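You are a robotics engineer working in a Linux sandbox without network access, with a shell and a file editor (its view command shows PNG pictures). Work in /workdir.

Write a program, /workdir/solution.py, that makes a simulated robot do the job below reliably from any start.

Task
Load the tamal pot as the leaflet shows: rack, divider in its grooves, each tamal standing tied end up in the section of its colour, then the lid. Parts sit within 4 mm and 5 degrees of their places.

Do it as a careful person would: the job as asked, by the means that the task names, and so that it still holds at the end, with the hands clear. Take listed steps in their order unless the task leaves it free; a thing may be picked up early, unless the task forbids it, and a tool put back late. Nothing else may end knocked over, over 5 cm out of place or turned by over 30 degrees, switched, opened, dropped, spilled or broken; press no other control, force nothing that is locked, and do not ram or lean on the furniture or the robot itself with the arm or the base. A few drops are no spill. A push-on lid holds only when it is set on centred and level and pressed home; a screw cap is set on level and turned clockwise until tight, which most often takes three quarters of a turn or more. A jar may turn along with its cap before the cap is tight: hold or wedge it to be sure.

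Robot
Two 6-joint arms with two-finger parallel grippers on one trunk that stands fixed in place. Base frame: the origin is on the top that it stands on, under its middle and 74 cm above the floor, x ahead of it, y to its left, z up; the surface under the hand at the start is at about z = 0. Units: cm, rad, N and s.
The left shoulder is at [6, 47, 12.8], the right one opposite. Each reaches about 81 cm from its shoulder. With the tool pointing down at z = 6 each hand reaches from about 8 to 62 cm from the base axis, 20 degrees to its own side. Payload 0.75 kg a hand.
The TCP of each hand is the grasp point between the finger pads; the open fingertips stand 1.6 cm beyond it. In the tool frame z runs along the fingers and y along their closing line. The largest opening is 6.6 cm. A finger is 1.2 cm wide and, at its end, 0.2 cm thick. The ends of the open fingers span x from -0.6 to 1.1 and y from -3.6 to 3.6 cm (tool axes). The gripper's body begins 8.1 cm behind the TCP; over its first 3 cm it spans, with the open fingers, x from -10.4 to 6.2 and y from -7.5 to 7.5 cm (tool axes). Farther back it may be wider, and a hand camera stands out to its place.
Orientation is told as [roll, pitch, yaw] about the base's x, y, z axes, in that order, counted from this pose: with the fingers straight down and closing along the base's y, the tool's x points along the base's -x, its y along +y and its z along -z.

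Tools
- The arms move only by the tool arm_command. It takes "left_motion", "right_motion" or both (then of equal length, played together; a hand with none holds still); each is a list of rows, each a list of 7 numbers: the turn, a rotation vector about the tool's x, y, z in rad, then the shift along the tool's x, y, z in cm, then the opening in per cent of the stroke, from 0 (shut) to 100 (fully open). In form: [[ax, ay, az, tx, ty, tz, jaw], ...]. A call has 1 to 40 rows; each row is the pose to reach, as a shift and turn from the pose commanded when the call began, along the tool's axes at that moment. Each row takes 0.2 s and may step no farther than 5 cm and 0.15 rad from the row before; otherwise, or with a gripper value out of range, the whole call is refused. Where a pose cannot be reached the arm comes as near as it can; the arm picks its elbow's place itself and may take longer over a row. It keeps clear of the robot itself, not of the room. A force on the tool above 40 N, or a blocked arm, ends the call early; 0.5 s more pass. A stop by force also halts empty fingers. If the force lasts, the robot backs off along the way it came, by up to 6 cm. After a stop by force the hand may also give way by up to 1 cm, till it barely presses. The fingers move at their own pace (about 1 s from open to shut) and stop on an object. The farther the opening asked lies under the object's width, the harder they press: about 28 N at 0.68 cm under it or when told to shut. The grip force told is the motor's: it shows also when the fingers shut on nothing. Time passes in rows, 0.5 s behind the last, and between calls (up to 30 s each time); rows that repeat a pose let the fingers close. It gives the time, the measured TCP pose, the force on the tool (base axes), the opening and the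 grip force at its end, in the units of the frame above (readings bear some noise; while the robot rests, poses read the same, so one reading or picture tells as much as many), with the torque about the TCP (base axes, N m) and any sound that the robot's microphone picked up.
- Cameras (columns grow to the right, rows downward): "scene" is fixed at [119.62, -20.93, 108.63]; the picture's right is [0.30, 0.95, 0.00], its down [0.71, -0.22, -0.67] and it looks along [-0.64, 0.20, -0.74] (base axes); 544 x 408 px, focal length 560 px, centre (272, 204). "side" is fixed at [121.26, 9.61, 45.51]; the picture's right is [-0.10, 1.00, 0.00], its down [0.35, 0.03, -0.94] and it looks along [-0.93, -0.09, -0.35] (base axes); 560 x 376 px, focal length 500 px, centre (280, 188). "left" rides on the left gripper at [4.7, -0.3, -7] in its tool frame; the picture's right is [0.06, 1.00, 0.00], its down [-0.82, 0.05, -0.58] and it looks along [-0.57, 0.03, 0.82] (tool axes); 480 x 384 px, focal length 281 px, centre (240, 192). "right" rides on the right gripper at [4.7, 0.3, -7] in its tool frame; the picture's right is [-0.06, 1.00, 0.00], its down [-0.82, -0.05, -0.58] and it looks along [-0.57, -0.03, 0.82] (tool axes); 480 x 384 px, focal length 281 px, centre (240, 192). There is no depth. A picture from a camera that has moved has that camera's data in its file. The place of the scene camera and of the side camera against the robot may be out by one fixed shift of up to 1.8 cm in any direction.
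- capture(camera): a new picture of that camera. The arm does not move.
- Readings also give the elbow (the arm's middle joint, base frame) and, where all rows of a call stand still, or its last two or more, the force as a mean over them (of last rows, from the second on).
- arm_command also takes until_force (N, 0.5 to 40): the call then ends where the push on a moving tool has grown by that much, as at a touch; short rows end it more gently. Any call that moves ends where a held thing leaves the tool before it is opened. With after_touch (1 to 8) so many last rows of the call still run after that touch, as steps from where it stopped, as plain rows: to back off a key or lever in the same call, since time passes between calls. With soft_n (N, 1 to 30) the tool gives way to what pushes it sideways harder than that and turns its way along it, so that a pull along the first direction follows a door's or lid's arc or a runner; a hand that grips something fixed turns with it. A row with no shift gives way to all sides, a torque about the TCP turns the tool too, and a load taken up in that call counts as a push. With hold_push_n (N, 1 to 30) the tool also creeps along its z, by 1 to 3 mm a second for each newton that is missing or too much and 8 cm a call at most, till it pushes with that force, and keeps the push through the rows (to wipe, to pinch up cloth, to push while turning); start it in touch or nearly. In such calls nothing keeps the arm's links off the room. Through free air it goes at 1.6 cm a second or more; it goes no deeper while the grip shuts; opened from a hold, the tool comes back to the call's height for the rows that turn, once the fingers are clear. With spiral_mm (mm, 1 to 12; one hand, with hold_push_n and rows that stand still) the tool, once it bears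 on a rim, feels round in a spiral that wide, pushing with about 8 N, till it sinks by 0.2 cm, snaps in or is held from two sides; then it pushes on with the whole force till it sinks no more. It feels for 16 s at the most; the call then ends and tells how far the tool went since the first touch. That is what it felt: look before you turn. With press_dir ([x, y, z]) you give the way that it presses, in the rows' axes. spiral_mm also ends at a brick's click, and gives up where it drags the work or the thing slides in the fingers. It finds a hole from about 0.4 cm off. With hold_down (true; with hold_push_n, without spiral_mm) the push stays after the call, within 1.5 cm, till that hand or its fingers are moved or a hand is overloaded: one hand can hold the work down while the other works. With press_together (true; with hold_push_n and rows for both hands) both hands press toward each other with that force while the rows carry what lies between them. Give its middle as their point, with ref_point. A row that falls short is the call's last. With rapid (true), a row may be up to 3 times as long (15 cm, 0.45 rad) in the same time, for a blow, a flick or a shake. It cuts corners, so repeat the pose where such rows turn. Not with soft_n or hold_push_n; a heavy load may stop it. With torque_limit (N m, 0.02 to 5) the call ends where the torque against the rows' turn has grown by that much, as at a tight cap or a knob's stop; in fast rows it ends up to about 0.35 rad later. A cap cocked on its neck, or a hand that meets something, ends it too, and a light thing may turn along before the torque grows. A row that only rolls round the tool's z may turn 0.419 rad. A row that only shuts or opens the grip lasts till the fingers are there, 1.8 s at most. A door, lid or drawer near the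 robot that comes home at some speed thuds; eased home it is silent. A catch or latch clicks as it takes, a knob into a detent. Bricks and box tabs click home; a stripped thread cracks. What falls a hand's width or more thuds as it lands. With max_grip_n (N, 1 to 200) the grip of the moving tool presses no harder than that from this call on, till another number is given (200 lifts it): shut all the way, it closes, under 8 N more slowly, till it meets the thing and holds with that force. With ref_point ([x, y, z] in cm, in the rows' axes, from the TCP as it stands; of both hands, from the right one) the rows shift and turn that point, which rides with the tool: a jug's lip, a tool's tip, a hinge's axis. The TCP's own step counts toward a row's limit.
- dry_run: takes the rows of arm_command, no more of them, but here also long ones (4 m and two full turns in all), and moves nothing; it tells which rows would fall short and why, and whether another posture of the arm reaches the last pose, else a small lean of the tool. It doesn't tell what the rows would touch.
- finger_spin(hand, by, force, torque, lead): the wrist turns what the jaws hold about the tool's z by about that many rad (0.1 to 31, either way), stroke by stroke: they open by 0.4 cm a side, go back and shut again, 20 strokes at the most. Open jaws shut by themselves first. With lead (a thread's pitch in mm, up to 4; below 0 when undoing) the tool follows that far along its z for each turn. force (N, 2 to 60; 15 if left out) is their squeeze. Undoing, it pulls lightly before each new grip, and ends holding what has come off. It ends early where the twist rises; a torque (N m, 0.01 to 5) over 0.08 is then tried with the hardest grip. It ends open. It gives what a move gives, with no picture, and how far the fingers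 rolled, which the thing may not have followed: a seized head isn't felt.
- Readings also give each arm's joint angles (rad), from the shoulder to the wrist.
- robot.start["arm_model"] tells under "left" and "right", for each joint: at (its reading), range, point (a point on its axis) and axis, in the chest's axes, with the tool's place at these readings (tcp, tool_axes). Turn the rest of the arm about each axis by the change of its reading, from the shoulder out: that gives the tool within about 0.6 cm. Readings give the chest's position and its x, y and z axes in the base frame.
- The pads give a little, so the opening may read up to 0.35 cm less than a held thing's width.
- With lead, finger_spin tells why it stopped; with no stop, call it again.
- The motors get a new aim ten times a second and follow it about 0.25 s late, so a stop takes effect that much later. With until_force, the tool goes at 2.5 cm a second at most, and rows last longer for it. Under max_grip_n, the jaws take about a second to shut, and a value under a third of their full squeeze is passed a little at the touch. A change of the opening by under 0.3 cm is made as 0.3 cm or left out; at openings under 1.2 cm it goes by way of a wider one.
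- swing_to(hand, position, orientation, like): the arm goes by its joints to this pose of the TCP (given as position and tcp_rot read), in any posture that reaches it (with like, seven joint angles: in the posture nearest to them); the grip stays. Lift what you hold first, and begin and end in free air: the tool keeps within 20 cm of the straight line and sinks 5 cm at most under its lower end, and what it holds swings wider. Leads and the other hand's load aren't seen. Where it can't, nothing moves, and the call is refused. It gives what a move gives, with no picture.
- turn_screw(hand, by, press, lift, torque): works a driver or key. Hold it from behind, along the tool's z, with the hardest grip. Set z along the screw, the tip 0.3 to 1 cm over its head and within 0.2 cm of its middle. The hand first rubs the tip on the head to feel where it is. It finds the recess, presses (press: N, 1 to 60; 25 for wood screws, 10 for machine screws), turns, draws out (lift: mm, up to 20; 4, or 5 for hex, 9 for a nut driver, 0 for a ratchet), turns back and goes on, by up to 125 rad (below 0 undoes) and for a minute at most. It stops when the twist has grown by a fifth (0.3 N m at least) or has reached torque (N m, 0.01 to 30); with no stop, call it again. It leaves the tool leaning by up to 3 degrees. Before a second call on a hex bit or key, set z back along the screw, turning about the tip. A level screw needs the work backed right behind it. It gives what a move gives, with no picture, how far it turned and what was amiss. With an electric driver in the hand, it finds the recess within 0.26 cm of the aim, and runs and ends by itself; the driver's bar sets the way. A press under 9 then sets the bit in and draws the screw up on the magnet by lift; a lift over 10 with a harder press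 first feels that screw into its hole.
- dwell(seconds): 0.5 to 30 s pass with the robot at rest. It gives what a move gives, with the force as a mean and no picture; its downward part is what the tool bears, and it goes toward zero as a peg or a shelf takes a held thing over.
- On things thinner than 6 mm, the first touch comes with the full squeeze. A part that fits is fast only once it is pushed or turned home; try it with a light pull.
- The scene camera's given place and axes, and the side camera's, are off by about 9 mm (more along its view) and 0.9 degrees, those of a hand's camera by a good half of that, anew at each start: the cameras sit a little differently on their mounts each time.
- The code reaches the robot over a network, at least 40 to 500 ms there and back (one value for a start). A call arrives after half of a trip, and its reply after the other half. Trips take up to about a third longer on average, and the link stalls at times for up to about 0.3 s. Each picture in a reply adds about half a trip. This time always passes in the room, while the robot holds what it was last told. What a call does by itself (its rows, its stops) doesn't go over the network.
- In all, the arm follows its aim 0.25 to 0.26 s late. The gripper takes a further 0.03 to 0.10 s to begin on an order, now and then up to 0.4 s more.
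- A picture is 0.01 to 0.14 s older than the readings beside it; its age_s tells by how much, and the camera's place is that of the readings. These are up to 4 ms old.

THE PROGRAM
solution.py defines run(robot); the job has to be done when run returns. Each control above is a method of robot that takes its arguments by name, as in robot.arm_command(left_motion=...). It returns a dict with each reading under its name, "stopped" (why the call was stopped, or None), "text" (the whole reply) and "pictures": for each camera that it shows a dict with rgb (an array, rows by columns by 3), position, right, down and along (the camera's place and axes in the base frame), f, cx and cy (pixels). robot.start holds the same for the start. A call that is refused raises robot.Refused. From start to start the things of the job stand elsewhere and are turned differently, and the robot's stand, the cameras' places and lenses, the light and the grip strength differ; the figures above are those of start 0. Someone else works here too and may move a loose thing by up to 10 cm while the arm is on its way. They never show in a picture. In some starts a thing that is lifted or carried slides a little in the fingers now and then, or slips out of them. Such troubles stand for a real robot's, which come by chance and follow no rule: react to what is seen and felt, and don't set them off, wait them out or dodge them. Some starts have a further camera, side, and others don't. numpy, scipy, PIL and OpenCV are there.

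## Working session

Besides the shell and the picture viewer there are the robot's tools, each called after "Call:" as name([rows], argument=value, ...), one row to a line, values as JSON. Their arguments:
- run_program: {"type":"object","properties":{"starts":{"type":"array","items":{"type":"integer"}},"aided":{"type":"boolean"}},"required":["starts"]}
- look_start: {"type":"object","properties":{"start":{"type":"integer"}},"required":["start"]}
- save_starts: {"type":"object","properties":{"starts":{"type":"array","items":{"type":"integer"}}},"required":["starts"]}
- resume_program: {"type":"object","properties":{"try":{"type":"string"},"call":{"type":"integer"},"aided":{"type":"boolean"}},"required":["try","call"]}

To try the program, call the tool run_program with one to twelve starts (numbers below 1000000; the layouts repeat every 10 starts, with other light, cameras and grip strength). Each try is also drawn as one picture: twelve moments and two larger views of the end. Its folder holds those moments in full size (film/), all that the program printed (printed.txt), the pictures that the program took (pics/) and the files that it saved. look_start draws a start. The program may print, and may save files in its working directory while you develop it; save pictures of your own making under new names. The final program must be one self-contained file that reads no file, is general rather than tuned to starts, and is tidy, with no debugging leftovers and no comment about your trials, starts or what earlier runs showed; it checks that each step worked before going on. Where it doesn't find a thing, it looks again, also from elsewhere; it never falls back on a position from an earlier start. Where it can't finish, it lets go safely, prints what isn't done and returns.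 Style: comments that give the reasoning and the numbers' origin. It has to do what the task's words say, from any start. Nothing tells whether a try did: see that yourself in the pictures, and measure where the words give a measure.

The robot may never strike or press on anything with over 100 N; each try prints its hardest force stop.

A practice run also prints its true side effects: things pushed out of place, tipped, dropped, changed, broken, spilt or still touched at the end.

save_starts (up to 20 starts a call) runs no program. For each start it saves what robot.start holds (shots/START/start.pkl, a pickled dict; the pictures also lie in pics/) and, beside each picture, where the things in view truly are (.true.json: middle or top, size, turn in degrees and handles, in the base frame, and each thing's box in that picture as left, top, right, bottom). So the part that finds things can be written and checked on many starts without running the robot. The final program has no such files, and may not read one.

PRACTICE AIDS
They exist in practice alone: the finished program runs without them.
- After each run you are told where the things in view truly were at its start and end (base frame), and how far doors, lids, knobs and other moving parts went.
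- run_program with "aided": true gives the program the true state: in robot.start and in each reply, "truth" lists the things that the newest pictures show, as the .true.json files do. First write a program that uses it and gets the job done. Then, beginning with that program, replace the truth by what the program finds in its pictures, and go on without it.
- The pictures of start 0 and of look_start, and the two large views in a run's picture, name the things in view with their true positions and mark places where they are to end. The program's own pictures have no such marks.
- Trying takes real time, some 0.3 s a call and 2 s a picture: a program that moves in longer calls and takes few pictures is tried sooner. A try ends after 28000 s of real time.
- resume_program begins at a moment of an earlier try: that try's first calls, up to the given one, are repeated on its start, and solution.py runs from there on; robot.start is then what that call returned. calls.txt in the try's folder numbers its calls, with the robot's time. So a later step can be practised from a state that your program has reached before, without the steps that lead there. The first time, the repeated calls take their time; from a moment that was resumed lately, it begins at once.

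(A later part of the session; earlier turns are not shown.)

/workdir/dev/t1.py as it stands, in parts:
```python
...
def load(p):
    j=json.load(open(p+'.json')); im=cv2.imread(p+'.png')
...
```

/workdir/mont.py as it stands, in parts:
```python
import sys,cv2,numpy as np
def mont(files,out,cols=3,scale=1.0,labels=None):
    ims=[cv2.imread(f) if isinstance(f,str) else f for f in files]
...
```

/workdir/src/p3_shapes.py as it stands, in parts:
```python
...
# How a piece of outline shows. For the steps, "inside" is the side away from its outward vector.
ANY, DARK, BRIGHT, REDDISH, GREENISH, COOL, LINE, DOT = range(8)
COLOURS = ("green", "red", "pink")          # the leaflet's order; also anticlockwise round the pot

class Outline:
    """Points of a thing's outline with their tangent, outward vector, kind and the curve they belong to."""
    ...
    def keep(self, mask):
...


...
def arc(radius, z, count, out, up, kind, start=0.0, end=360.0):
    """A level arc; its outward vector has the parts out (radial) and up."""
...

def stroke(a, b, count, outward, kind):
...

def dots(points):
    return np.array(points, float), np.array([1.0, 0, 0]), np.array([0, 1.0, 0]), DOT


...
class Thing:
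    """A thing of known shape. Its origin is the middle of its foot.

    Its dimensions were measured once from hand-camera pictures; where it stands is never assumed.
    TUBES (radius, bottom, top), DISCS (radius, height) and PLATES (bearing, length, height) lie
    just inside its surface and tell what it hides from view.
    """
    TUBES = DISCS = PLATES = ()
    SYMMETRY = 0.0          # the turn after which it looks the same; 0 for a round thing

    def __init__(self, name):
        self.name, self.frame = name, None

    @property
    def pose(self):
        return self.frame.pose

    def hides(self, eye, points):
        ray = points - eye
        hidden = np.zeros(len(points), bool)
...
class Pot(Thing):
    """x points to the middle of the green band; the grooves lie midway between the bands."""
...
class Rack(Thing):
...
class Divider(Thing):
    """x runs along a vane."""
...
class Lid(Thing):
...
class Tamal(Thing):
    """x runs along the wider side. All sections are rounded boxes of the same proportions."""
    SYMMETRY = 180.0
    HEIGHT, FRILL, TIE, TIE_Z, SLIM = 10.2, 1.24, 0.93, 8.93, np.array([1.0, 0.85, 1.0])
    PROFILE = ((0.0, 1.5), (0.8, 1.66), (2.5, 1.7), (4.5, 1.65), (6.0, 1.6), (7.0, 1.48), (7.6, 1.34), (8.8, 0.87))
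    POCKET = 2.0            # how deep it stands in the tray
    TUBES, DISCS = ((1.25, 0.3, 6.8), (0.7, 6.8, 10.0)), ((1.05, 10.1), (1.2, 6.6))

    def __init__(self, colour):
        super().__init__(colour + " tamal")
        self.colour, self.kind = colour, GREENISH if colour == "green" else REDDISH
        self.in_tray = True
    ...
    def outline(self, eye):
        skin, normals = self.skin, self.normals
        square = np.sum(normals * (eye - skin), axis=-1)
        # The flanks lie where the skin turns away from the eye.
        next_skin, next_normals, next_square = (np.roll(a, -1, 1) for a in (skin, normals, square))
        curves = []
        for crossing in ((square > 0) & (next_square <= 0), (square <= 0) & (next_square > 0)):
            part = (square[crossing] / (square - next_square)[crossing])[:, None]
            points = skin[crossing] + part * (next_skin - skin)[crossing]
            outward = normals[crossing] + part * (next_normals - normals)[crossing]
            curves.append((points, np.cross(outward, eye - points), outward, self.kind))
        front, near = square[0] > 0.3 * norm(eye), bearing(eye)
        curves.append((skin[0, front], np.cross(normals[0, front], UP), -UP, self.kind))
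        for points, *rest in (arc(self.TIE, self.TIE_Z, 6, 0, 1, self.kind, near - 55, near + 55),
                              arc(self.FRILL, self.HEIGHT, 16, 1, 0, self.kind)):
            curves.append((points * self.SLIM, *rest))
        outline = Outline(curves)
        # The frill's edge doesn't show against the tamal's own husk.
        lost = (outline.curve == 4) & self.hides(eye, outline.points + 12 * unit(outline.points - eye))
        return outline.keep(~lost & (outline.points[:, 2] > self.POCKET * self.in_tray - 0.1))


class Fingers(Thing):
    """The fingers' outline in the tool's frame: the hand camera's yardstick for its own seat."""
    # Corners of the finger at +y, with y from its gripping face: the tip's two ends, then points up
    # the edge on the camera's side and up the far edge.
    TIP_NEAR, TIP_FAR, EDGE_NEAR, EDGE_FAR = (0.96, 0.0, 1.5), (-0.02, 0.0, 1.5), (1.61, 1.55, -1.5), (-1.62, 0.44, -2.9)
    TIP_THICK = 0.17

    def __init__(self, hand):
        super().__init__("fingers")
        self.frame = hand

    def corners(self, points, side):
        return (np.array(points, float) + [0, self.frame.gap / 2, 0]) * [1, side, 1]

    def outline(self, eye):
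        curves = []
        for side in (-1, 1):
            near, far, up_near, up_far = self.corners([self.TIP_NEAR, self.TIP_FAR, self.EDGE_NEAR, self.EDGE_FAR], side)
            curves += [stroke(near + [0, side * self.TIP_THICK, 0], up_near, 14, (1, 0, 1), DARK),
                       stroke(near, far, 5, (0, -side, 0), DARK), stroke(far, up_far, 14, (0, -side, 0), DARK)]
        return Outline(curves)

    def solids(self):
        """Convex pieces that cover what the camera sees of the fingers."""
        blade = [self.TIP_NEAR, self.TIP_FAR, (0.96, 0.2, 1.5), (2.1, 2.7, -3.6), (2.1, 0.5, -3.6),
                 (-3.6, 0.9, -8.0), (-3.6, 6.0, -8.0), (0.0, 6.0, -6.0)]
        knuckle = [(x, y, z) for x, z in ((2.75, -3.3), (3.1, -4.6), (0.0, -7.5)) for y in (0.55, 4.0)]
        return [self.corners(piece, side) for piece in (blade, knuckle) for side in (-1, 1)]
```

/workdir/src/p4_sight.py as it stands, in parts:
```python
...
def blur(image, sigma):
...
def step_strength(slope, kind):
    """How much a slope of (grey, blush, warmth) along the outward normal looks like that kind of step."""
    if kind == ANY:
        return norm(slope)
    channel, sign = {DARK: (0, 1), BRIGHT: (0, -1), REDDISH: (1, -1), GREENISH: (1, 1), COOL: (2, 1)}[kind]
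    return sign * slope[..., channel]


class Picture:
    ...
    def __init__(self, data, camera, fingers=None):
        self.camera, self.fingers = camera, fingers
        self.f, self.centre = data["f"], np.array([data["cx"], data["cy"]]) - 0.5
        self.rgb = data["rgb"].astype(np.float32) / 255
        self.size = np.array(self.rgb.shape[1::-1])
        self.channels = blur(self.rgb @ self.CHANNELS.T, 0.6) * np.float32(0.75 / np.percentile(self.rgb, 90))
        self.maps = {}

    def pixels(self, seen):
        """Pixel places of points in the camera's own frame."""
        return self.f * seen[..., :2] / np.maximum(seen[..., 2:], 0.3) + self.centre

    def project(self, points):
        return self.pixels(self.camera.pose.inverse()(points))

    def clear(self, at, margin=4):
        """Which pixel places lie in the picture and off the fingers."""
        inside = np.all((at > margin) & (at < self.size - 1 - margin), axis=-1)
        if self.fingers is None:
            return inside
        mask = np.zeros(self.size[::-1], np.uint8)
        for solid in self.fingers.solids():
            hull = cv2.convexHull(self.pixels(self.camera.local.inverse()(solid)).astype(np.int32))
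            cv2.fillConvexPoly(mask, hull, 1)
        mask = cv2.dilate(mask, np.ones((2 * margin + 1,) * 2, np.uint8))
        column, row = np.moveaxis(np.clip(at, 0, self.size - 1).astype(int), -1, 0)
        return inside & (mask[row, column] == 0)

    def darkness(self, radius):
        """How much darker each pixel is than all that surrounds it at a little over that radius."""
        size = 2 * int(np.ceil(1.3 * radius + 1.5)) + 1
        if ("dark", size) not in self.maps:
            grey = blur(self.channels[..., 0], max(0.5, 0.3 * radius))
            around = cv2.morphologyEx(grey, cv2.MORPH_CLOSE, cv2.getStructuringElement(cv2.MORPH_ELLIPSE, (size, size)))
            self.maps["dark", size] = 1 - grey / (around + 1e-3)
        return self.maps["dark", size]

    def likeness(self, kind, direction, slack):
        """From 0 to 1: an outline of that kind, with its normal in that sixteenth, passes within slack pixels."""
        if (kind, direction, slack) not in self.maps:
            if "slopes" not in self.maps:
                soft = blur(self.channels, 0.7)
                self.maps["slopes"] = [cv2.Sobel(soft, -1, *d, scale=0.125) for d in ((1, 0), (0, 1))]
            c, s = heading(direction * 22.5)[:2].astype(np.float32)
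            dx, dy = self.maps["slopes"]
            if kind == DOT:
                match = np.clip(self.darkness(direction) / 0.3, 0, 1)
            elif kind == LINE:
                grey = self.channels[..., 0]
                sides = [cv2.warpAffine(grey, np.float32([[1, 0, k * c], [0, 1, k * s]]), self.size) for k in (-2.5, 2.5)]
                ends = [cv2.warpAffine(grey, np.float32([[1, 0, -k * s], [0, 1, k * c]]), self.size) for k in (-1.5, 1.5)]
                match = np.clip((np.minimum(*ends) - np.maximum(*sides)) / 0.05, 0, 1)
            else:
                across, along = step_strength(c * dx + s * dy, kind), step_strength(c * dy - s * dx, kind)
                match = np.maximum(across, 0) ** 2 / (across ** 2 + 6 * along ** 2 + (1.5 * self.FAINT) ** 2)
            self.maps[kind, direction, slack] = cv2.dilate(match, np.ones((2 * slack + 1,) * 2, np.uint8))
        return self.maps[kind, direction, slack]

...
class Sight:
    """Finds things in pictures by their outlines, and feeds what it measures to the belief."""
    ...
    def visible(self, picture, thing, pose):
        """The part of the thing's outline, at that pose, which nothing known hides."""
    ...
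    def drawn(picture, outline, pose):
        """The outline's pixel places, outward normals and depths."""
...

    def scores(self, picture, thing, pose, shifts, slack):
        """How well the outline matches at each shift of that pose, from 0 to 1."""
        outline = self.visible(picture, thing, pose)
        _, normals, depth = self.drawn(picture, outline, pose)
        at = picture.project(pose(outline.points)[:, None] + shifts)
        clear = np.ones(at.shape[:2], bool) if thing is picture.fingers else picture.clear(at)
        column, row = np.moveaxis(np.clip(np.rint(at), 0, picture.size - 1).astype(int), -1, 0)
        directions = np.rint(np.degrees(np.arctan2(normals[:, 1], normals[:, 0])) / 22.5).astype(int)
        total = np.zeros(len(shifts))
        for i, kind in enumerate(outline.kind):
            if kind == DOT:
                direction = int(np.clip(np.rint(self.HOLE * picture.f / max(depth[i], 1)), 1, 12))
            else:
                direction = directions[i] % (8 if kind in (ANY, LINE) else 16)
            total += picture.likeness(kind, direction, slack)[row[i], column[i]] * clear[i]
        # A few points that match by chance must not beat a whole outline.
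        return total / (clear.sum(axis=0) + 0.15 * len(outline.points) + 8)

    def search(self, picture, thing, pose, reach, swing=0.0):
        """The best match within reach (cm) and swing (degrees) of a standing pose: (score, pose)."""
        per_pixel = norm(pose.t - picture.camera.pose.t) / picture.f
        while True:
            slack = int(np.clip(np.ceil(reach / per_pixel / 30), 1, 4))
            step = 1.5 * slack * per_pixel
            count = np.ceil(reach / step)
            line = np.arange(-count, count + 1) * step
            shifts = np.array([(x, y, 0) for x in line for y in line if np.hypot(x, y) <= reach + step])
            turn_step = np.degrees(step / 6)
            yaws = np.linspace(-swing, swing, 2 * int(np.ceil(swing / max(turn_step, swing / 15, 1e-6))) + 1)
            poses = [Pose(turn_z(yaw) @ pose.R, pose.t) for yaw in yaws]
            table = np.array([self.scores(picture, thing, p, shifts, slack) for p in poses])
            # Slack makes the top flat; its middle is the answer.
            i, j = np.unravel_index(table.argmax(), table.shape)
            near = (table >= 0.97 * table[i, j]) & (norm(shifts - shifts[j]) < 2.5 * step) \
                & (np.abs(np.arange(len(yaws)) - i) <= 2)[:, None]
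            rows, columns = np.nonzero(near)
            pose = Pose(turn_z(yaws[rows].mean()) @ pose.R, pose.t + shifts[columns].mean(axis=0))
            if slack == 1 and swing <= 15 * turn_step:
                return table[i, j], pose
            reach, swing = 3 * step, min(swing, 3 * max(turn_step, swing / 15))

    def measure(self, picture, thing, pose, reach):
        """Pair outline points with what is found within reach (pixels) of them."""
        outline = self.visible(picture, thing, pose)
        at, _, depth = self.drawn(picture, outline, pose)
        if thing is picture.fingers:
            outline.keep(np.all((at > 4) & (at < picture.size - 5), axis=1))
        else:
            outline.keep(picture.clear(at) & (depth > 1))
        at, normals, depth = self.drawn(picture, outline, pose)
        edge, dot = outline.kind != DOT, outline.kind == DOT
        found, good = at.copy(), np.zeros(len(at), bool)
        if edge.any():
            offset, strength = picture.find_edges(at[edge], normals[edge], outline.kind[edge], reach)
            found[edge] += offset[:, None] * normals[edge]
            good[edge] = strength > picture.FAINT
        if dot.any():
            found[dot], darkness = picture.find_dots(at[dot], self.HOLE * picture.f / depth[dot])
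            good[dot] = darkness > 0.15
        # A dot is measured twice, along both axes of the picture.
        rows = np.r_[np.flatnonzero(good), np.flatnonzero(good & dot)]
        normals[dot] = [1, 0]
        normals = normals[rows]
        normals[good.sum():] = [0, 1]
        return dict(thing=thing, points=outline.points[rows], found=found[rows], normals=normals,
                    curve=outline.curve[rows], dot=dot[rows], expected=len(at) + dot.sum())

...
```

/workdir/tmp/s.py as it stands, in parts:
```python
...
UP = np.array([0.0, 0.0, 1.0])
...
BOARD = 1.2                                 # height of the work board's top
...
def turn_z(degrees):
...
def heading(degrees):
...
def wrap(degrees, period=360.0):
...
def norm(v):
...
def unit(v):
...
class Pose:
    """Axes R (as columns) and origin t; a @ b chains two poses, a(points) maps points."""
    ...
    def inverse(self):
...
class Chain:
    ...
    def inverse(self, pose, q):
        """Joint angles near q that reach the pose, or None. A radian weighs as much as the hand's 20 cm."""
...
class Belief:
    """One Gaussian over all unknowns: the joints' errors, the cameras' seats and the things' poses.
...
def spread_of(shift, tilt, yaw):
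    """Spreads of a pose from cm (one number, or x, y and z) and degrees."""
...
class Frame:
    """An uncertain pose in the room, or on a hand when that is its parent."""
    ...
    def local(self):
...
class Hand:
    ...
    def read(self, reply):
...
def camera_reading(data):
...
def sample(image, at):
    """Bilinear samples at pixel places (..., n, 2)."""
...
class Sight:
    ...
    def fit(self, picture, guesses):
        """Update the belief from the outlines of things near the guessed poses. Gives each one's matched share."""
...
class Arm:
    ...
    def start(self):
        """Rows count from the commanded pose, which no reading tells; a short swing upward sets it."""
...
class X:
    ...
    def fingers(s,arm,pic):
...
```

View /workdir/tmp/m.png

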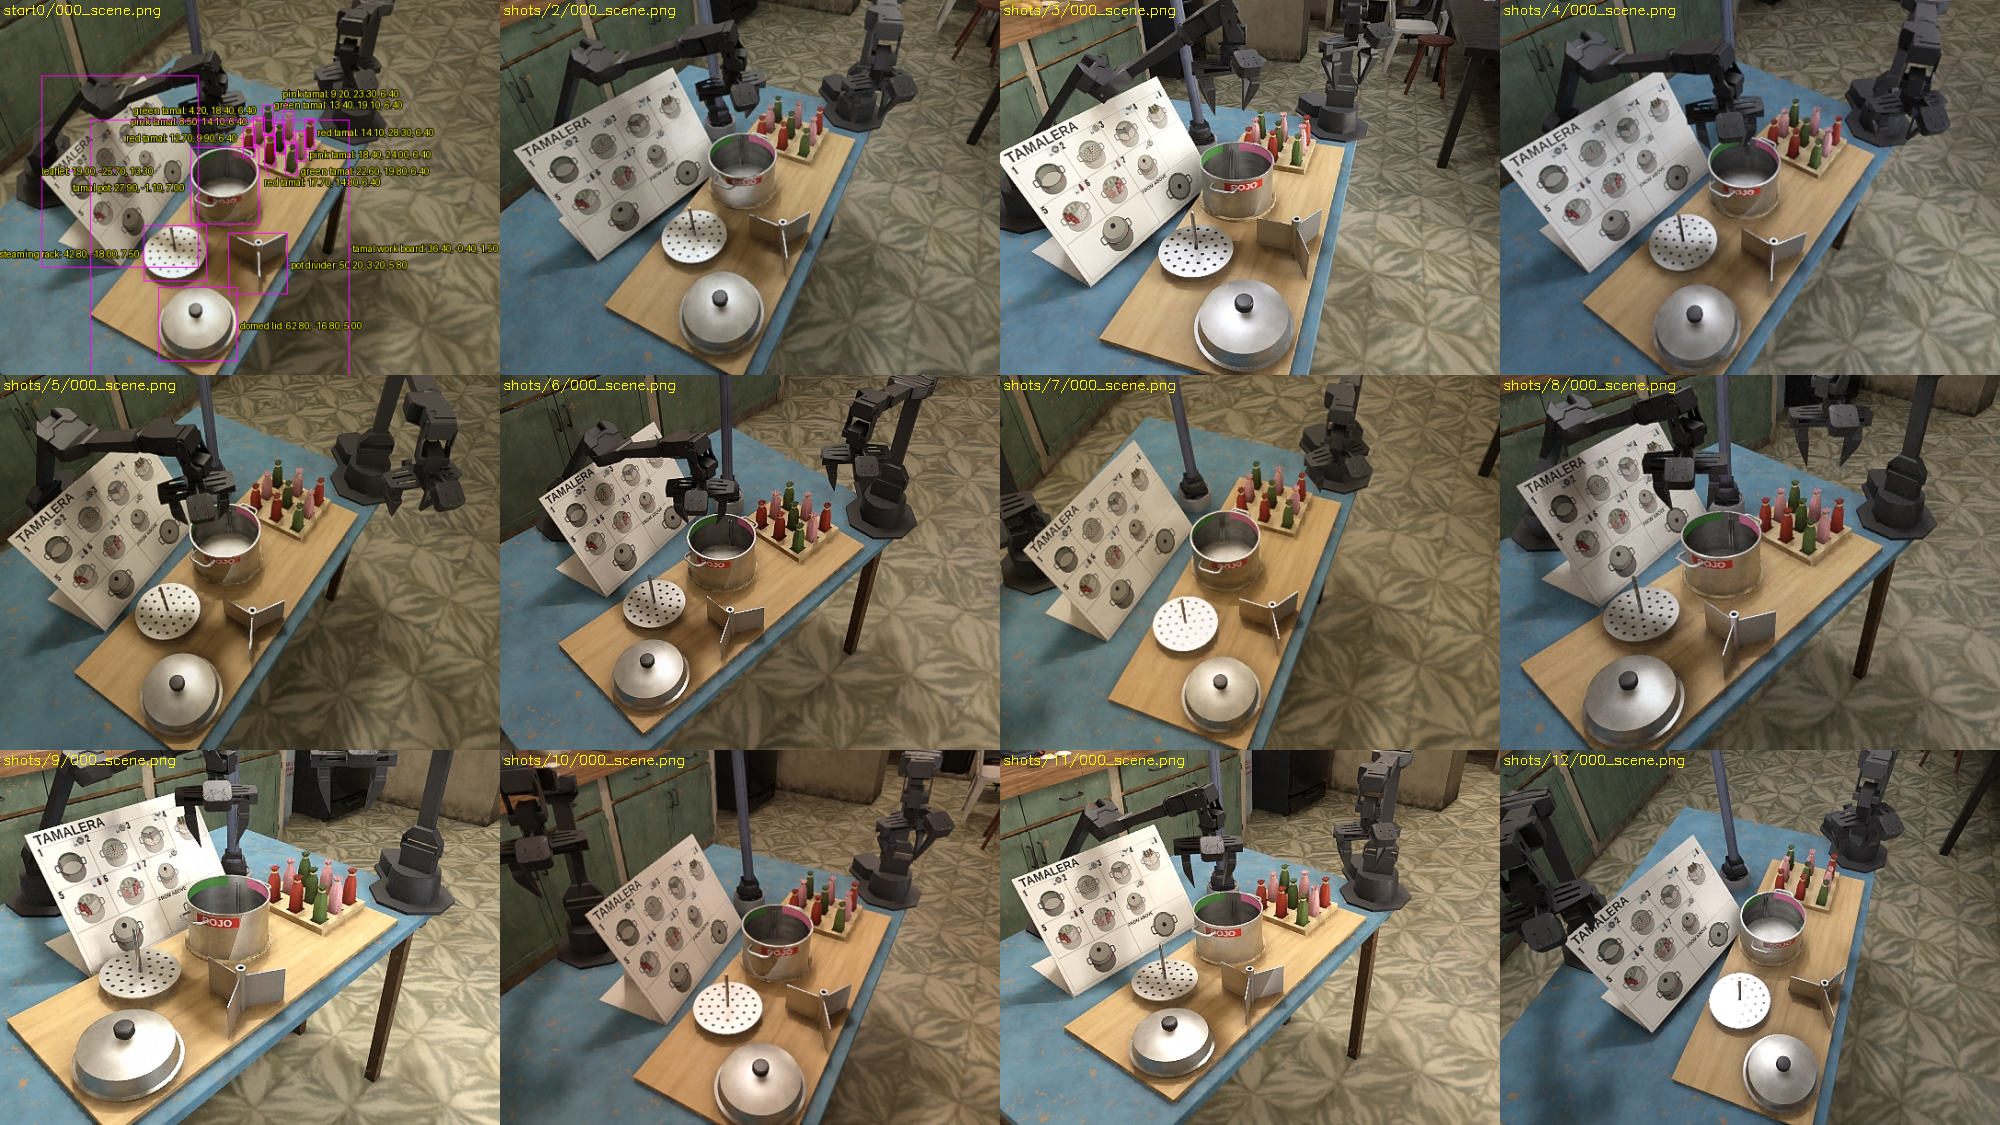

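```bash
cd /workdir && python - <<'E'
s=open('src/p3_shapes.py').read()
s=s.replace('''ANY, DARK, BRIGHT, REDDISH, GREENISH, COOL, LINE, DOT = range(8)
''','''# The last three are no edges but patches of a husk's colour.
ANY, DARK, BRIGHT, REDDISH, GREENISH, LINE, DOT, GREEN, RED, PINK = range(10)
''')
s=s.replace('''def dots(points):
    return np.array(points, float), np.array([1.0, 0, 0]), np.array([0, 1.0, 0]), DOT''','''def dots(points, kind=DOT):
    return np.array(points, float), np.array([1.0, 0, 0]), np.array([0, 1.0, 0]), kind''')
s=s.replace('''    SYMMETRY = 0.0          # the turn after which it looks the same; 0 for a round thing
''','''    SYMMETRY = 0.0          # the turn after which it looks the same; 0 for a round thing
    SPAN = 7.0              # how far out the marks lie that show its turn
    GROUND = BOARD
''')
s=s.replace('''    SYMMETRY = 180.0
    HEIGHT, FRILL''','''    SYMMETRY, SPAN = 180.0, 0.5
    HEIGHT, FRILL''')
s=s.replace('''            curves.append((points * self.SLIM, *rest))
''','''            curves.append((points * self.SLIM, *rest))
        shown = square[2:-2, ::3] > 0.3 * square[2:-2].max(axis=1, keepdims=True).clip(0)
        curves.append(dots(skin[2:-2, ::3][shown][::2], GREEN + COLOURS.index(self.colour)))
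''')
s=s.replace('''class Fingers(Thing):''','''class Leaflet(Thing):
    """An A3 sheet that leans back from its lower edge; x points out of its face. It is only to be avoided."""
    SYMMETRY, SPAN, GROUND = 360.0, 21.0, 0.0
    TOP = np.array([-13.5, 0.0, 26.5])

    def outline(self, eye):
        left, right = np.array([[0, -self.SPAN, 0], [0, self.SPAN, 0]])
        outline = Outline([stroke(left, right, 20, -self.TOP, BRIGHT),
                           stroke(left + self.TOP, right + self.TOP, 20, self.TOP, BRIGHT),
                           stroke(left, left + self.TOP, 15, left, BRIGHT), stroke(right, right + self.TOP, 15, right, BRIGHT)])
        return outline


class Fingers(Thing):''').replace('''        outline = Outline([stroke(left, right, 20''','''        return Outline([stroke(left, right, 20''').replace('''right + self.TOP, 15, right, BRIGHT)])
        return outline
''','''right + self.TOP, 15, right, BRIGHT)])
''').replace("\n                           stroke(left","\n                        stroke(left")
open('src/p3_shapes.py','w').write(s)

s=open('src/p4_sight.py').read()
s=s.replace(", GREENISH: (1, 1), COOL: (2, 1)}",", GREENISH: (1, 1)}")
a=s.index('        self.maps = {}\n'); b=s.index('    def darkness(')
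s=s[:a]+'''        self.maps = {}

    def pixels(self, seen):
        """Pixel places of points in the camera's own frame."""
        return self.f * seen[..., :2] / np.maximum(seen[..., 2:], 0.3) + self.centre

    def project(self, points):
        return self.pixels(self.camera.pose.inverse()(points))

    def clear(self, at, margin=4):
        """Which pixel places lie in the picture and off the fingers."""
        if "clear" not in self.maps:
            free = np.zeros(self.size[::-1], np.uint8)
            free[1:-1, 1:-1] = 1
            for solid in self.fingers.solids() if self.fingers else ():
                hull = cv2.convexHull(self.pixels(self.camera.local.inverse()(solid)).astype(np.int32))
                cv2.fillConvexPoly(free, hull, 0)
            self.maps["clear"] = cv2.erode(free, np.ones((2 * margin + 1,) * 2, np.uint8)) > 0
        return self.maps["clear"][self.cells(at)]

    def cells(self, at):
        column, row = np.moveaxis(np.clip(np.rint(at), 0, self.size - 1).astype(int), -1, 0)
        return row, column

    def husk(self, kind):
        """From 0 to 1: how much each pixel has that husk's colour. Ratios of channels don't change with shade."""
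        if ("husk", kind) not in self.maps:
            logs = np.log(blur(self.rgb, 1.0) + 0.02)
            blush, warmth = logs @ self.CHANNELS[1], logs[..., 0] - logs[..., 2]
            # Typical blush and warmth: green -0.36 and 0.5, red 0.6 and 1.2, pink 0.28 and 0.4, wood 0 and 0.5.
            margin = {GREEN: np.minimum(-0.17 - blush, warmth / 2), RED: np.minimum(blush - 0.25, (warmth - 0.78) / 2),
                      PINK: np.minimum(blush - 0.12, (0.78 - warmth) / 2)}[kind]
            self.maps["husk", kind] = np.clip(0.5 + margin / 0.12, 0, 1)
        return self.maps["husk", kind]

'''+s[b:]
s=s.replace('''        if (kind, direction, slack) not in self.maps:
''','''        if kind >= GREEN:
            return self.husk(kind)
        if (kind, direction, slack) not in self.maps:
''')
a=s.index('    def scores('); b=s.index('    def measure(')
s=s[:a]+'''    def scores(self, picture, thing, pose, shifts, slack):
        """How well the outline matches at each shift of that pose, from 0 to 1."""
        outline = self.visible(picture, thing, pose)
        _, normals, depth = self.drawn(picture, outline, pose)
        at = picture.project(pose(outline.points)[:, None] + shifts)
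        clear = np.ones(at.shape[:2], bool) if thing is picture.fingers else picture.clear(at)
        rows, columns = picture.cells(at)
        directions = np.rint(np.degrees(np.arctan2(normals[:, 1], normals[:, 0])) / 22.5).astype(int)
        directions %= np.where(np.isin(outline.kind, (ANY, LINE)), 8, 16)
        sizes = np.clip(np.rint(self.HOLE * picture.f / np.maximum(depth, 1)), 1, 12).astype(int)
        directions = np.where(outline.kind < DOT, directions, sizes)
        match = np.zeros(clear.shape)
        for kind, direction in set(zip(outline.kind, directions)):
            i = (outline.kind == kind) & (directions == direction)
            match[i] = picture.likeness(kind, direction, slack)[rows[i], columns[i]] * clear[i]
        # A few points that match by chance must not beat a whole outline.
        edge = outline.kind < GREEN
        score = match[edge].sum(axis=0) / (clear[edge].sum(axis=0) + 0.15 * edge.sum() + 8)
        return score if edge.all() else score * (match[~edge].sum(axis=0) + 0.5) / (clear[~edge].sum(axis=0) + 1)

    def search(self, picture, thing, pose, reach, swing=0.0, coarse=False):
        """The best match within reach (cm) and swing (degrees) of a standing pose: (score, pose)."""
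        per_pixel = norm(pose.t - picture.camera.pose.t) / picture.f
        while True:
            slack = int(np.clip(np.ceil(reach / per_pixel / 25), 1, 4))
            step = 1.5 * slack * per_pixel
            line = np.arange(-np.ceil(reach / step), np.ceil(reach / step) + 1) * step
            shifts = np.array([(x, y, 0) for x in line for y in line if np.hypot(x, y) <= reach + step])
            turn_step = np.degrees(1.3 * step / thing.SPAN)
            yaws = np.linspace(-swing, swing, 2 * int(np.ceil(swing / turn_step)) + 1)
            poses = [Pose(turn_z(yaw) @ pose.R, pose.t) for yaw in yaws]
            table = np.array([self.scores(picture, thing, p, shifts, slack) for p in poses])
            # Slack makes the top flat; its middle is the answer.
            i, j = np.unravel_index(table.argmax(), table.shape)
            near = (table >= 0.97 * table[i, j]) & (norm(shifts - shifts[j]) < 2.5 * step) \\
                & (np.abs(np.arange(len(yaws)) - i) <= 2)[:, None]
            rows, columns = np.nonzero(near)
            pose = Pose(turn_z(yaws[rows].mean()) @ pose.R, pose.t + shifts[columns].mean(axis=0))
            if slack == 1 or coarse:
                return table[i, j], pose
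            reach, swing = 3 * step, min(swing, 2 * turn_step)

    def scan(self, picture, thing, centre, reach, count=3):
        """The best separate matches of a standing thing anywhere within reach of a place, best first."""
        eye = picture.camera.pose.t
        tile = min(reach, 0.11 * norm(centre - eye) + 2)
        line = np.arange(-np.ceil(reach / tile), np.ceil(reach / tile) + 1) * 1.4 * tile
        places = np.array([(centre[0] + x, centre[1] + y, thing.GROUND) for x in line for y in line
                           if np.hypot(x, y) < reach + 0.3 * tile])
        at = picture.project(places + 4 * UP)
        edge = 0.7 * picture.f * tile / norm(places - eye)[:, None]
        in_view = np.all((at > -edge) & (at < picture.size + edge), axis=1)
        found = [self.search(picture, thing, Pose(t=place), tile, thing.SYMMETRY / 2, True) for place in places[in_view]]
        found = sorted(found, key=lambda match: -match[0])[:2 * count]
        found = [self.search(picture, thing, pose, 0.15 * tile, min(thing.SYMMETRY, 60 / thing.SPAN)) for _, pose in found]
        best = []
        for score, pose in sorted(found, key=lambda match: -match[0]):
            if all(norm(pose.t - other.t) > 3 for _, other in best):
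                best.append((score, pose))
        return best[:count]

'''+s[b:]
s=s.replace('''        outline = self.visible(picture, thing, pose)
        at, _, depth = self.drawn(picture, outline, pose)
''','''        outline = self.visible(picture, thing, pose)
        at, _, depth = self.drawn(picture, outline.keep(outline.kind < GREEN), pose)
''')
open('src/p4_sight.py','w').write(s)
E
cd dev; cat > t12.py <<'E'
from lib import *
import os
names=sys.argv[1].split(',')
for n in sorted(int(d) for d in os.listdir('../shots') if os.path.exists(f'../shots/{d}/start.pkl')):
    if len(sys.argv)>2 and str(n) not in sys.argv[2:]: continue
    st=pickle.load(open(f'../shots/{n}/start.pkl','rb')); tr=json.load(open(f'../shots/{n}/pics/000_scene.true.json'))['things']
    lf=[t for t in tr if t['name']=='leaflet'][0]
    truth=dict(pot=(27.95,-1.1,225),rack=(42.8,-18,135),div=(50.74,1.2,105),lid=(62.8,-16.8,0),leaf=(*(np.array(lf['centre'])+9.65*heading(lf['yaw']-90))[:2],lf['yaw']-90))
    for cam in('scene','side'):
        if cam not in st['pictures']: continue
        B=Belief(); S=Sight(B); d=st['pictures'][cam]; pic=Picture(d,Frame(B,camera_reading(d),spread_of(1.3,.6,.6))); out='%2d %-5s'%(n,cam)
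        for k in names:
            t=dict(pot=Pot,rack=Rack,div=Divider,lid=Lid,leaf=Leaflet).get(k,lambda n:Tamal(n))(k); t0=time.time()
            r=S.scan(pic,t,np.array([30.,0,0]),55,2); T=truth.get(k,(13.4,19.1,135))
            out+=' | %s %.1fs '%(k,time.time()-t0)+' '.join('%.2f(%.0f,%.0f)'%(sc,norm(p.t[:2]-T[:2]),wrap(p.yaw-T[2],t.SYMMETRY or 1e-3)) for sc,p in r)
        print(out,flush=True)
E
python t12.py pot,rack,div,lid,leaf,red 0 2 3 4 5 6 7 8 9
```

```text
 0 scene | pot 7.2s 0.74(2,-0) 0.38(18,164) | rack 0.8s 0.76(2,-1) 0.54(55,-30) | div 1.9s 0.70(1,-2) 0.45(59,49) | lid 0.3s 0.75(1,0) 0.68(18,0) | leaf 6.8s 0.62(1,-0) 0.39(77,104) | red 0.4s 0.61(7,18) 0.34(7,45)
 0 side  | pot 11.3s 0.76(2,-1) 0.36(23,-177) | rack 1.6s 0.75(1,-1) 0.54(41,27) | div 3.5s 0.68(1,-0) 0.46(50,-46) | lid 0.5s 0.72(1,0) 0.52(18,0) | leaf 15.9s 0.63(3,-3) 0.45(12,18) | red 0.7s 0.64(10,45) 0.64(9,48)
 2 scene | pot 8.8s 0.77(1,0) 0.37(13,63) | rack 1.0s 0.77(1,0) 0.57(69,-17) | div 2.7s 0.67(1,1) 0.50(73,46) | lid 0.4s 0.75(0,0) 0.65(19,0) | leaf 12.3s 0.51(31,-176) 0.49(4,4) | red 0.4s 0.59(6,45) 0.29(9,-75)
 2 side  | pot 6.1s 0.75(2,1) 0.33(27,143) | rack 0.8s 0.52(23,-30) 0.50(15,29) | div 2.0s 0.57(2,0) 0.52(25,-14) | lid 0.3s 0.62(2,0) 0.47(40,0) | leaf 7.9s 0.46(10,2) 0.46(13,145) | red 0.4s 0.63(8,-52) 0.35(8,55)
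 3 scene | pot 10.7s 0.74(1,1) 0.38(20,61) | rack 1.4s 0.76(1,0) 0.47(45,29) | div 3.3s 0.60(1,1) 0.48(75,45) | lid 0.4s 0.72(0,0) 0.57(19,0) | leaf 16.8s 0.65(1,1) 0.35(17,39) | red 0.7s 0.42(6,-35) 0.21(8,-75)
 3 side  | pot 13.4s 0.77(4,2) 0.36(14,-162) | rack 1.7s 0.64(3,-1) 0.48(8,4) | div 3.8s 0.62(3,0) 0.46(45,-52) | lid 0.4s 0.64(4,0) 0.47(20,0) | leaf 18.8s 0.48(6,4) 0.47(22,-38) | red 0.7s 0.63(7,-15) 0.54(12,-49)
 4 scene | pot 10.9s 0.72(2,0) 0.37(19,7) | rack 1.4s 0.75(3,0) 0.50(41,-23) | div 3.1s 0.67(2,0) 0.47(16,14) | lid 0.4s 0.70(3,0) 0.58(20,0) | leaf 13.9s 0.66(4,-1) 0.39(67,94) | red 0.5s 0.60(8,65) 0.28(7,-75)
 4 side  | pot 12.2s 0.77(2,-1) 0.29(27,-69) | rack 1.8s 0.61(1,-0) 0.48(38,-1) | div 4.0s 0.65(1,1) 0.45(10,37) | lid 0.5s 0.53(1,0) 0.47(45,0) | leaf 17.8s 0.54(1,1) 0.44(17,-34) | red 0.6s 0.63(8,60) 0.33(11,64)
 5 scene | pot 9.3s 0.58(3,4) 0.39(19,-127) | rack 1.1s 0.72(2,24) 0.50(46,26) | div 2.7s 0.71(2,0) 0.52(66,54) | lid 0.4s 0.74(1,0) 0.59(21,0) | leaf 12.7s 0.53(3,1) 0.40(10,172) | red 0.5s 0.62(3,60) 0.52(9,5)
 5 side  | pot 11.8s 0.77(3,-0) 0.35(15,-175) | rack 1.6s 0.53(21,-2) 0.42(33,21) | div 3.7s 0.59(2,-2) 0.42(35,-15) | lid 0.4s 0.52(1,0) 0.49(42,0) | leaf 17.4s 0.55(7,5) 0.54(13,0) | red 0.6s 0.60(7,40) 0.31(8,-15)
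 6 scene | pot 5.8s 0.73(2,0) 0.41(18,178) | rack 0.8s 0.76(2,-0) 0.53(89,22) | div 1.9s 0.69(2,-1) 0.50(74,-55) | lid 0.3s 0.75(2,0) 0.59(20,0) | leaf 7.8s 0.59(42,170) 0.57(40,168) | red 0.4s 0.62(5,82) 0.61(9,-15)
 6 side  | pot 11.7s 0.76(2,0) 0.42(27,76) | rack 1.7s 0.75(1,0) 0.53(34,-15) | div 3.5s 0.63(1,0) 0.54(46,-30) | lid 0.5s 0.71(0,0) 0.49(18,0) | leaf 16.4s 0.56(3,-1) 0.51(13,9) | red 0.6s 0.64(3,5) 0.32(12,5)
 7 scene | pot 5.1s 0.77(3,-0) 0.36(19,135) | rack 0.7s 0.69(2,1) 0.50(46,24) | div 1.7s 0.69(3,1) 0.50(35,11) | lid 0.3s 0.75(2,0) 0.66(21,0) | leaf 6.9s 0.60(5,1) 0.43(33,-142) | red 0.4s 0.58(3,-75) 0.32(12,-75)
 7 side  | pot 5.5s 0.74(5,2) 0.47(21,117) | rack 0.8s 0.58(44,-8) 0.57(41,17) | div 1.8s 0.69(4,2) 0.56(47,36) | lid 0.3s 0.70(2,0) 0.54(76,0) | leaf 7.7s 0.66(7,-2) 0.57(18,15) | red 0.4s 0.60(3,12) 0.55(12,69)
 8 scene | pot 9.7s 0.75(1,2) 0.39(19,17) | rack 1.3s 0.76(1,1) 0.52(40,-9) | div 2.9s 0.68(1,1) 0.50(76,49) | lid 0.4s 0.72(0,0) 0.49(60,0) | leaf 11.7s 0.61(1,3) 0.55(43,170) | red 0.5s 0.61(7,85) 0.60(8,45)
 8 side  | pot 10.2s 0.77(4,0) 0.35(14,-76) | rack 1.5s 0.47(37,-2) 0.42(43,27) | div 3.2s 0.63(5,1) 0.44(34,54) | lid 0.4s 0.59(5,0) 0.49(35,0) | leaf 15.0s 0.54(10,-12) 0.48(20,-16) | red 0.5s 0.64(7,0) 0.35(10,15)
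 9 scene | pot 9.0s 0.77(6,-0) 0.39(26,-168) | rack 1.1s 0.67(5,23) 0.51(44,-8) | div 2.5s 0.69(5,1) 0.42(28,-12) | lid 0.4s 0.72(4,0) 0.54(23,0) | leaf 12.4s 0.47(10,0) 0.43(22,-2) | red 0.6s 0.62(11,18) 0.61(5,-25)
 9 side  | pot 11.9s 0.77(5,1) 0.38(14,-176) | rack 1.8s 0.55(5,22) 0.45(42,-4) | div 3.7s 0.68(4,1) 0.44(12,52) | lid 0.4s 0.60(5,0) 0.43(53,0) | leaf 17.8s 0.49(11,-10) | red 0.7s 0.64(6,24) 0.45(9,45)
```

```bash
cd /workdir/dev; cat > t13.py <<'E'
from lib import *
ims=[]
for n in(11,4,3,9):
    st=pickle.load(open(f'../shots/{n}/start.pkl','rb')); tr=json.load(open(f'../shots/{n}/pics/000_scene.true.json'))['things']
    lf=[t for t in tr if t['name']=='leaflet'][0]; print(lf)
    B=Belief(); S=Sight(B); d=st['pictures']['scene']; pic=Picture(d,Frame(B,camera_reading(d),spread_of(1.3,.6,.6)))
    g={}
    for t,xy,yaw in((Pot('p'),(27.95,-1.1),225),(Rack('r'),(42.8,-18),135),(Divider('d'),(50.74,1.18),105),(Lid('l'),(62.8,-16.8),135)):
        t.frame=Frame(B,Pose(turn_z(yaw),(*xy,1.2)),spread_of([.05,.05,.02],.05,.2)); g[t]=S.search(pic,t,t.pose,7,3 if t.SYMMETRY else 0)[1]
    print(S.fit(pic,g).values(),B.x[:6])
    P=Pose(turn_z(lf['yaw']-90),(np.array(lf['centre'])+9.65*heading(lf['yaw']-90))*[1,1,0])
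    u=np.arange(-24,24,.05); v=np.arange(33,-3,-.05); U,V=np.meshgrid(u,v)
    im=(sample(pic.rgb,pic.project(P(U[...,None]*[0,1,0]+V[...,None]*unit(Leaflet.TOP))))[...,::-1]*255).astype(np.uint8).copy()
    for k in range(-20,21,5): cv2.line(im,(int((k+24)*20),0),(int((k+24)*20),720),(0,255,0),1)
    for k in range(0,31,5): cv2.line(im,(0,int((33-k)*20)),(960,int((33-k)*20)),(0,255,0),1)
    ims.append(im)
mont(ims,'../tmp/m.png',2,.8)
E
python t13.py
```

```text
{'name': 'leaflet', 'centre': [20.9, -30.4, 13.3], 'size': [42.0, 19.3, 26.5], 'yaw': 132.0, 'tilt': 0, 'foot_top_z': [0.0, 26.5], 'box': [12, 81, 212, 269]}
dict_values([np.float64(0.6875), np.float64(0.9067796610169492), np.float64(0.9150943396226415), np.float64(0.9333333333333333)]) [-0.45  1.47 -1.15 -0.02 -0.01 -0.02]
{'name': 'leaflet', 'centre': [24.4, -30.6, 13.3], 'size': [42.0, 19.3, 26.5], 'yaw': 132.0, 'tilt': 0, 'foot_top_z': [0.0, 26.5], 'box': [0, 79, 228, 297]}
dict_values([np.float64(0.8125), np.float64(0.9322033898305084), np.float64(0.9056603773584906), np.float64(0.9361702127659575)]) [-1.72  0.31 -1.    0.02 -0.   -0.01]
{'name': 'leaflet', 'centre': [20.9, -26.9, 13.9], 'size': [42.0, 19.3, 26.5], 'yaw': 121.0, 'tilt': 2, 'foot_top_z': [0.0, 27.9], 'box': [0, 84, 220, 312]}
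dict_values([np.float64(0.8515625), np.float64(0.9304347826086956), np.float64(0.8737864077669902), np.float64(0.9029850746268657)]) [ 0.58  0.05  0.18  0.    0.01 -0.  ]
{'name': 'leaflet', 'centre': [18.8, -20.7, 13.3], 'size': [42.0, 19.3, 26.5], 'yaw': 137.0, 'tilt': 0, 'foot_top_z': [0.0, 26.5], 'box': [26, 47, 245, 247]}
dict_values([np.float64(0.8740157480314961), np.float64(0.9464285714285714), np.float64(0.9423076923076923), np.float64(0.9701492537313433)]) [ 1.41 -0.52 -1.1   0.01 -0.01 -0.01]
```

View /workdir/tmp/m.png

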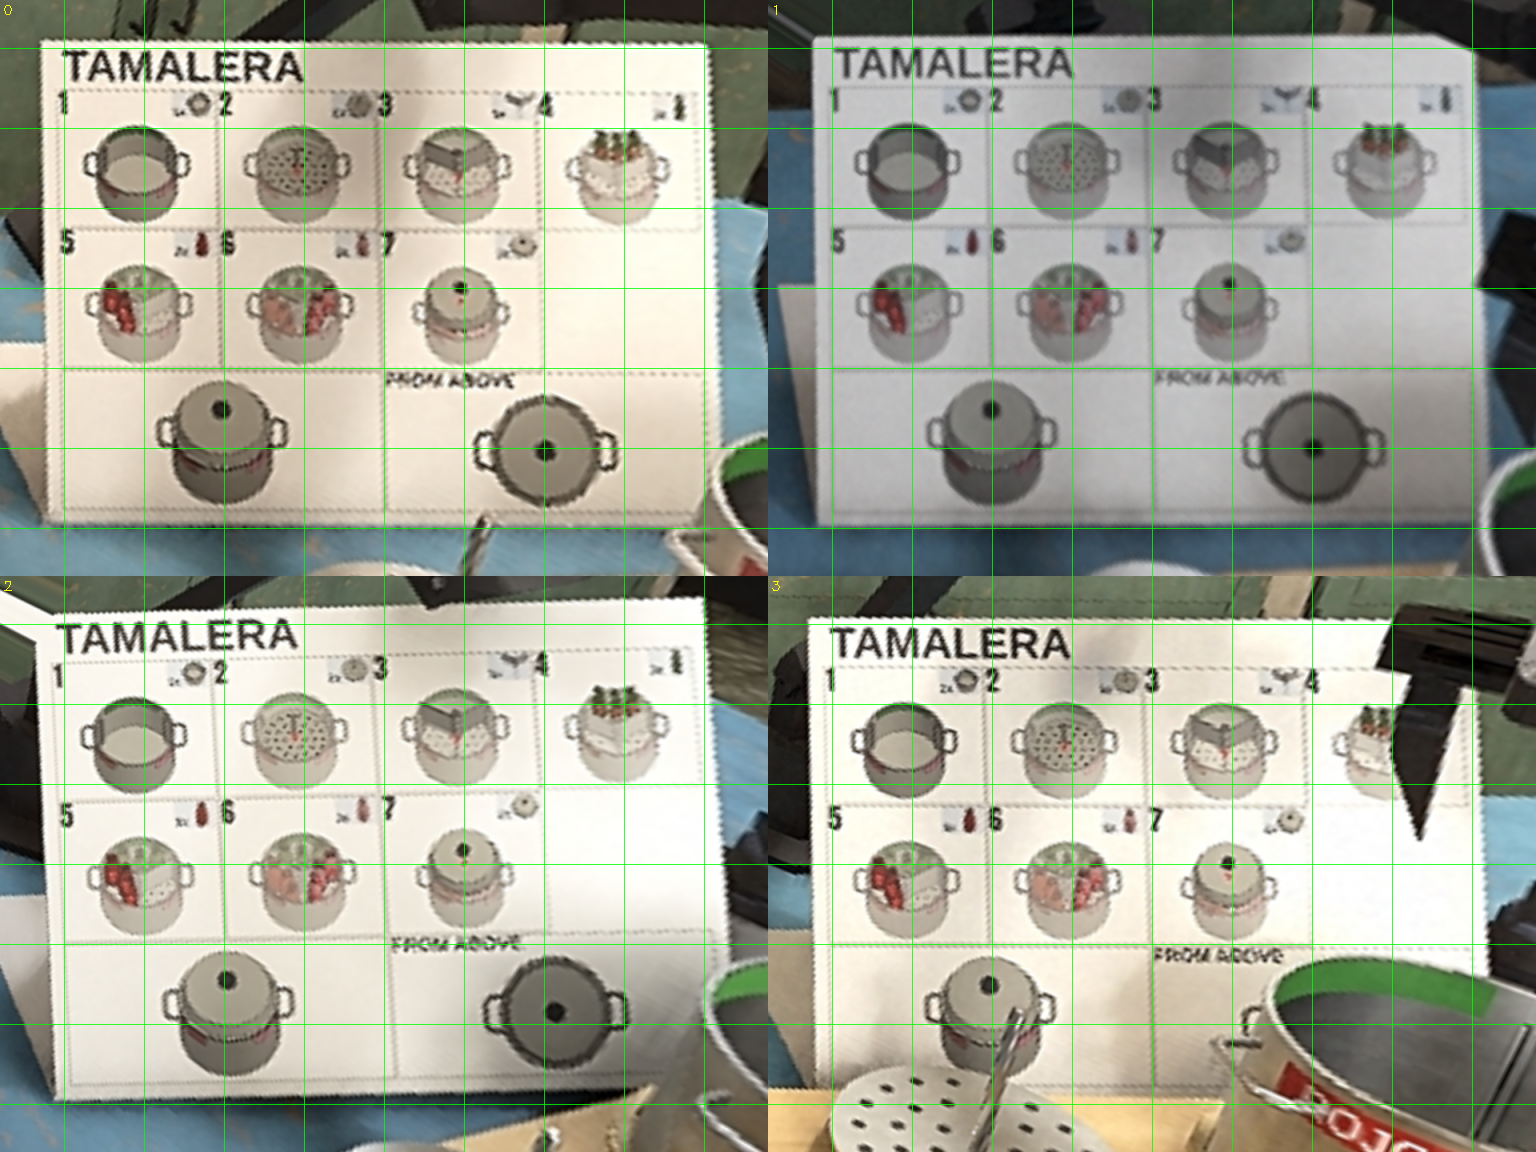

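```bash
cd /workdir && python - <<'E'
s=open('src/p3_shapes.py').read()
a=s.index('class Leaflet(Thing)'); b=s.index('class Fingers(Thing)')
s=s[:a]+'''class Leaflet(Thing):
    """An A3 sheet that leans back from its lower edge; x points out of its face. It is only to be avoided."""
    SYMMETRY, SPAN, GROUND = 360.0, 21.0, 0.0
    TOP = np.array([-13.5, 0.0, 26.5])
    # Its drawings are dark ovals: place across and up the sheet, half width, half height.
    DRAWINGS = ([(y, 22.0, 2.5, 3.0) for y in (-15, -5, 5, 15)] + [(y, 13.2, 2.5, 3.0) for y in (-15, -5, 5)]
                + [(-10, 5.0, 3.1, 3.8), (10, 4.7, 3.4, 3.4)])

    def outline(self, eye):
        sheet = np.array([[0, 1, 0], unit(self.TOP), [0, 0, 0]])
        left, right = -self.SPAN * sheet[0], self.SPAN * sheet[0]
        curves = [stroke(left + self.TOP, right + self.TOP, 12, self.TOP, BRIGHT)]
        curves += [stroke(end, end + self.TOP, 8, end, BRIGHT) for end in (left, right)]
        points, tangents, outward, _ = arc(1, 0, 6, 1, 0, DARK)
        for across, up, width, height in self.DRAWINGS:
            curves.append(((points * [width, height, 0] + [across, up, 0]) @ sheet, tangents @ sheet, outward @ sheet, DARK))
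        outline = Outline(curves)
        return outline.keep(np.full(len(outline.points), eye @ np.cross(sheet[0], sheet[1]) > 0))


'''+s[b:]
open('src/p3_shapes.py','w').write(s)
s=open('src/p4_sight.py').read()
s=s.replace("slack = int(np.clip(np.ceil(reach / per_pixel / 25), 1, 4))","slack = int(np.clip(np.ceil(reach / per_pixel / 25), 1, 4)) + (coarse and thing.SYMMETRY == 360)")
s=s.replace('''        _, normals, depth = self.drawn(picture, outline, pose)
        at = picture.project(pose(outline.points)[:, None] + shifts)''','''        if not len(outline.points):
            return np.zeros(len(shifts))
        _, normals, depth = self.drawn(picture, outline, pose)
        at = picture.project(pose(outline.points)[:, None] + shifts)''')
open('src/p4_sight.py','w').write(s)
E
cd dev; sed -i "s/for cam in('scene','side'):/for cam in os.environ.get('CAMS','scene').split():/" t12.py; python t12.py pot,leaf
```

```text
 0 scene | pot 4.1s 0.74(2,-1) 0.35(16,-32) | leaf 4.6s 0.67(1,-1) 0.36(38,173)
 2 scene | pot 4.7s 0.76(1,0) 0.36(14,135) | leaf 6.1s 0.51(3,0) 0.37(51,-65)
 3 scene | pot 6.2s 0.74(1,1) 0.37(21,70) | leaf 8.2s 0.65(2,1) 0.30(43,41)
 4 scene | pot 5.2s 0.73(2,0) 0.34(14,-28) | leaf 6.6s 0.66(4,-1) 0.33(47,7)
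 5 scene | pot 4.8s 0.59(3,4) 0.40(19,163) | leaf 6.3s 0.58(2,1) 0.31(17,171)
 6 scene | pot 3.6s 0.74(2,2) 0.40(18,176) | leaf 3.5s 0.62(4,0) 0.54(43,169)
 7 scene | pot 3.4s 0.76(3,-0) 0.36(19,135) | leaf 3.9s 0.60(3,-1) 0.29(34,180)
 8 scene | pot 5.7s 0.75(1,2) 0.39(19,9) | leaf 6.5s 0.65(2,3) 0.51(42,167)
 9 scene | pot 5.1s 0.77(6,-0) 0.36(26,69) | leaf 6.7s 0.52(7,-2) 0.27(35,-173)
10 scene | pot 5.3s 0.69(4,-1) 0.37(19,69) | leaf 5.8s 0.69(4,1) 0.30(18,169)
11 scene | pot 3.9s 0.77(6,1) 0.34(19,176) | leaf 4.0s 0.55(6,-2) 0.00(37,-177)
12 scene | pot 4.3s 0.77(1,-0) 0.44(17,69) | leaf 5.9s 0.54(1,0) 0.34(18,-176)
14 scene | pot 4.9s 0.77(2,-1) 0.35(17,-132) | leaf 5.7s 0.61(3,-1) 0.34(39,178)
15 scene | pot 4.6s 0.77(3,1) 0.37(20,136) | leaf 5.8s 0.66(3,2) 0.00(11,-178)
16 scene | pot 4.9s 0.76(1,-0) 0.37(18,129) | leaf 6.3s 0.60(2,-1) 0.35(45,168)
18 scene | pot 5.3s 0.75(2,0) 0.39(19,-170) | leaf 6.4s 0.61(4,-1) 0.38(37,168)
19 scene | pot 6.4s 0.62(2,2) 0.29(27,-146) | leaf 8.1s 0.41(2,1) 0.37(33,176)
```

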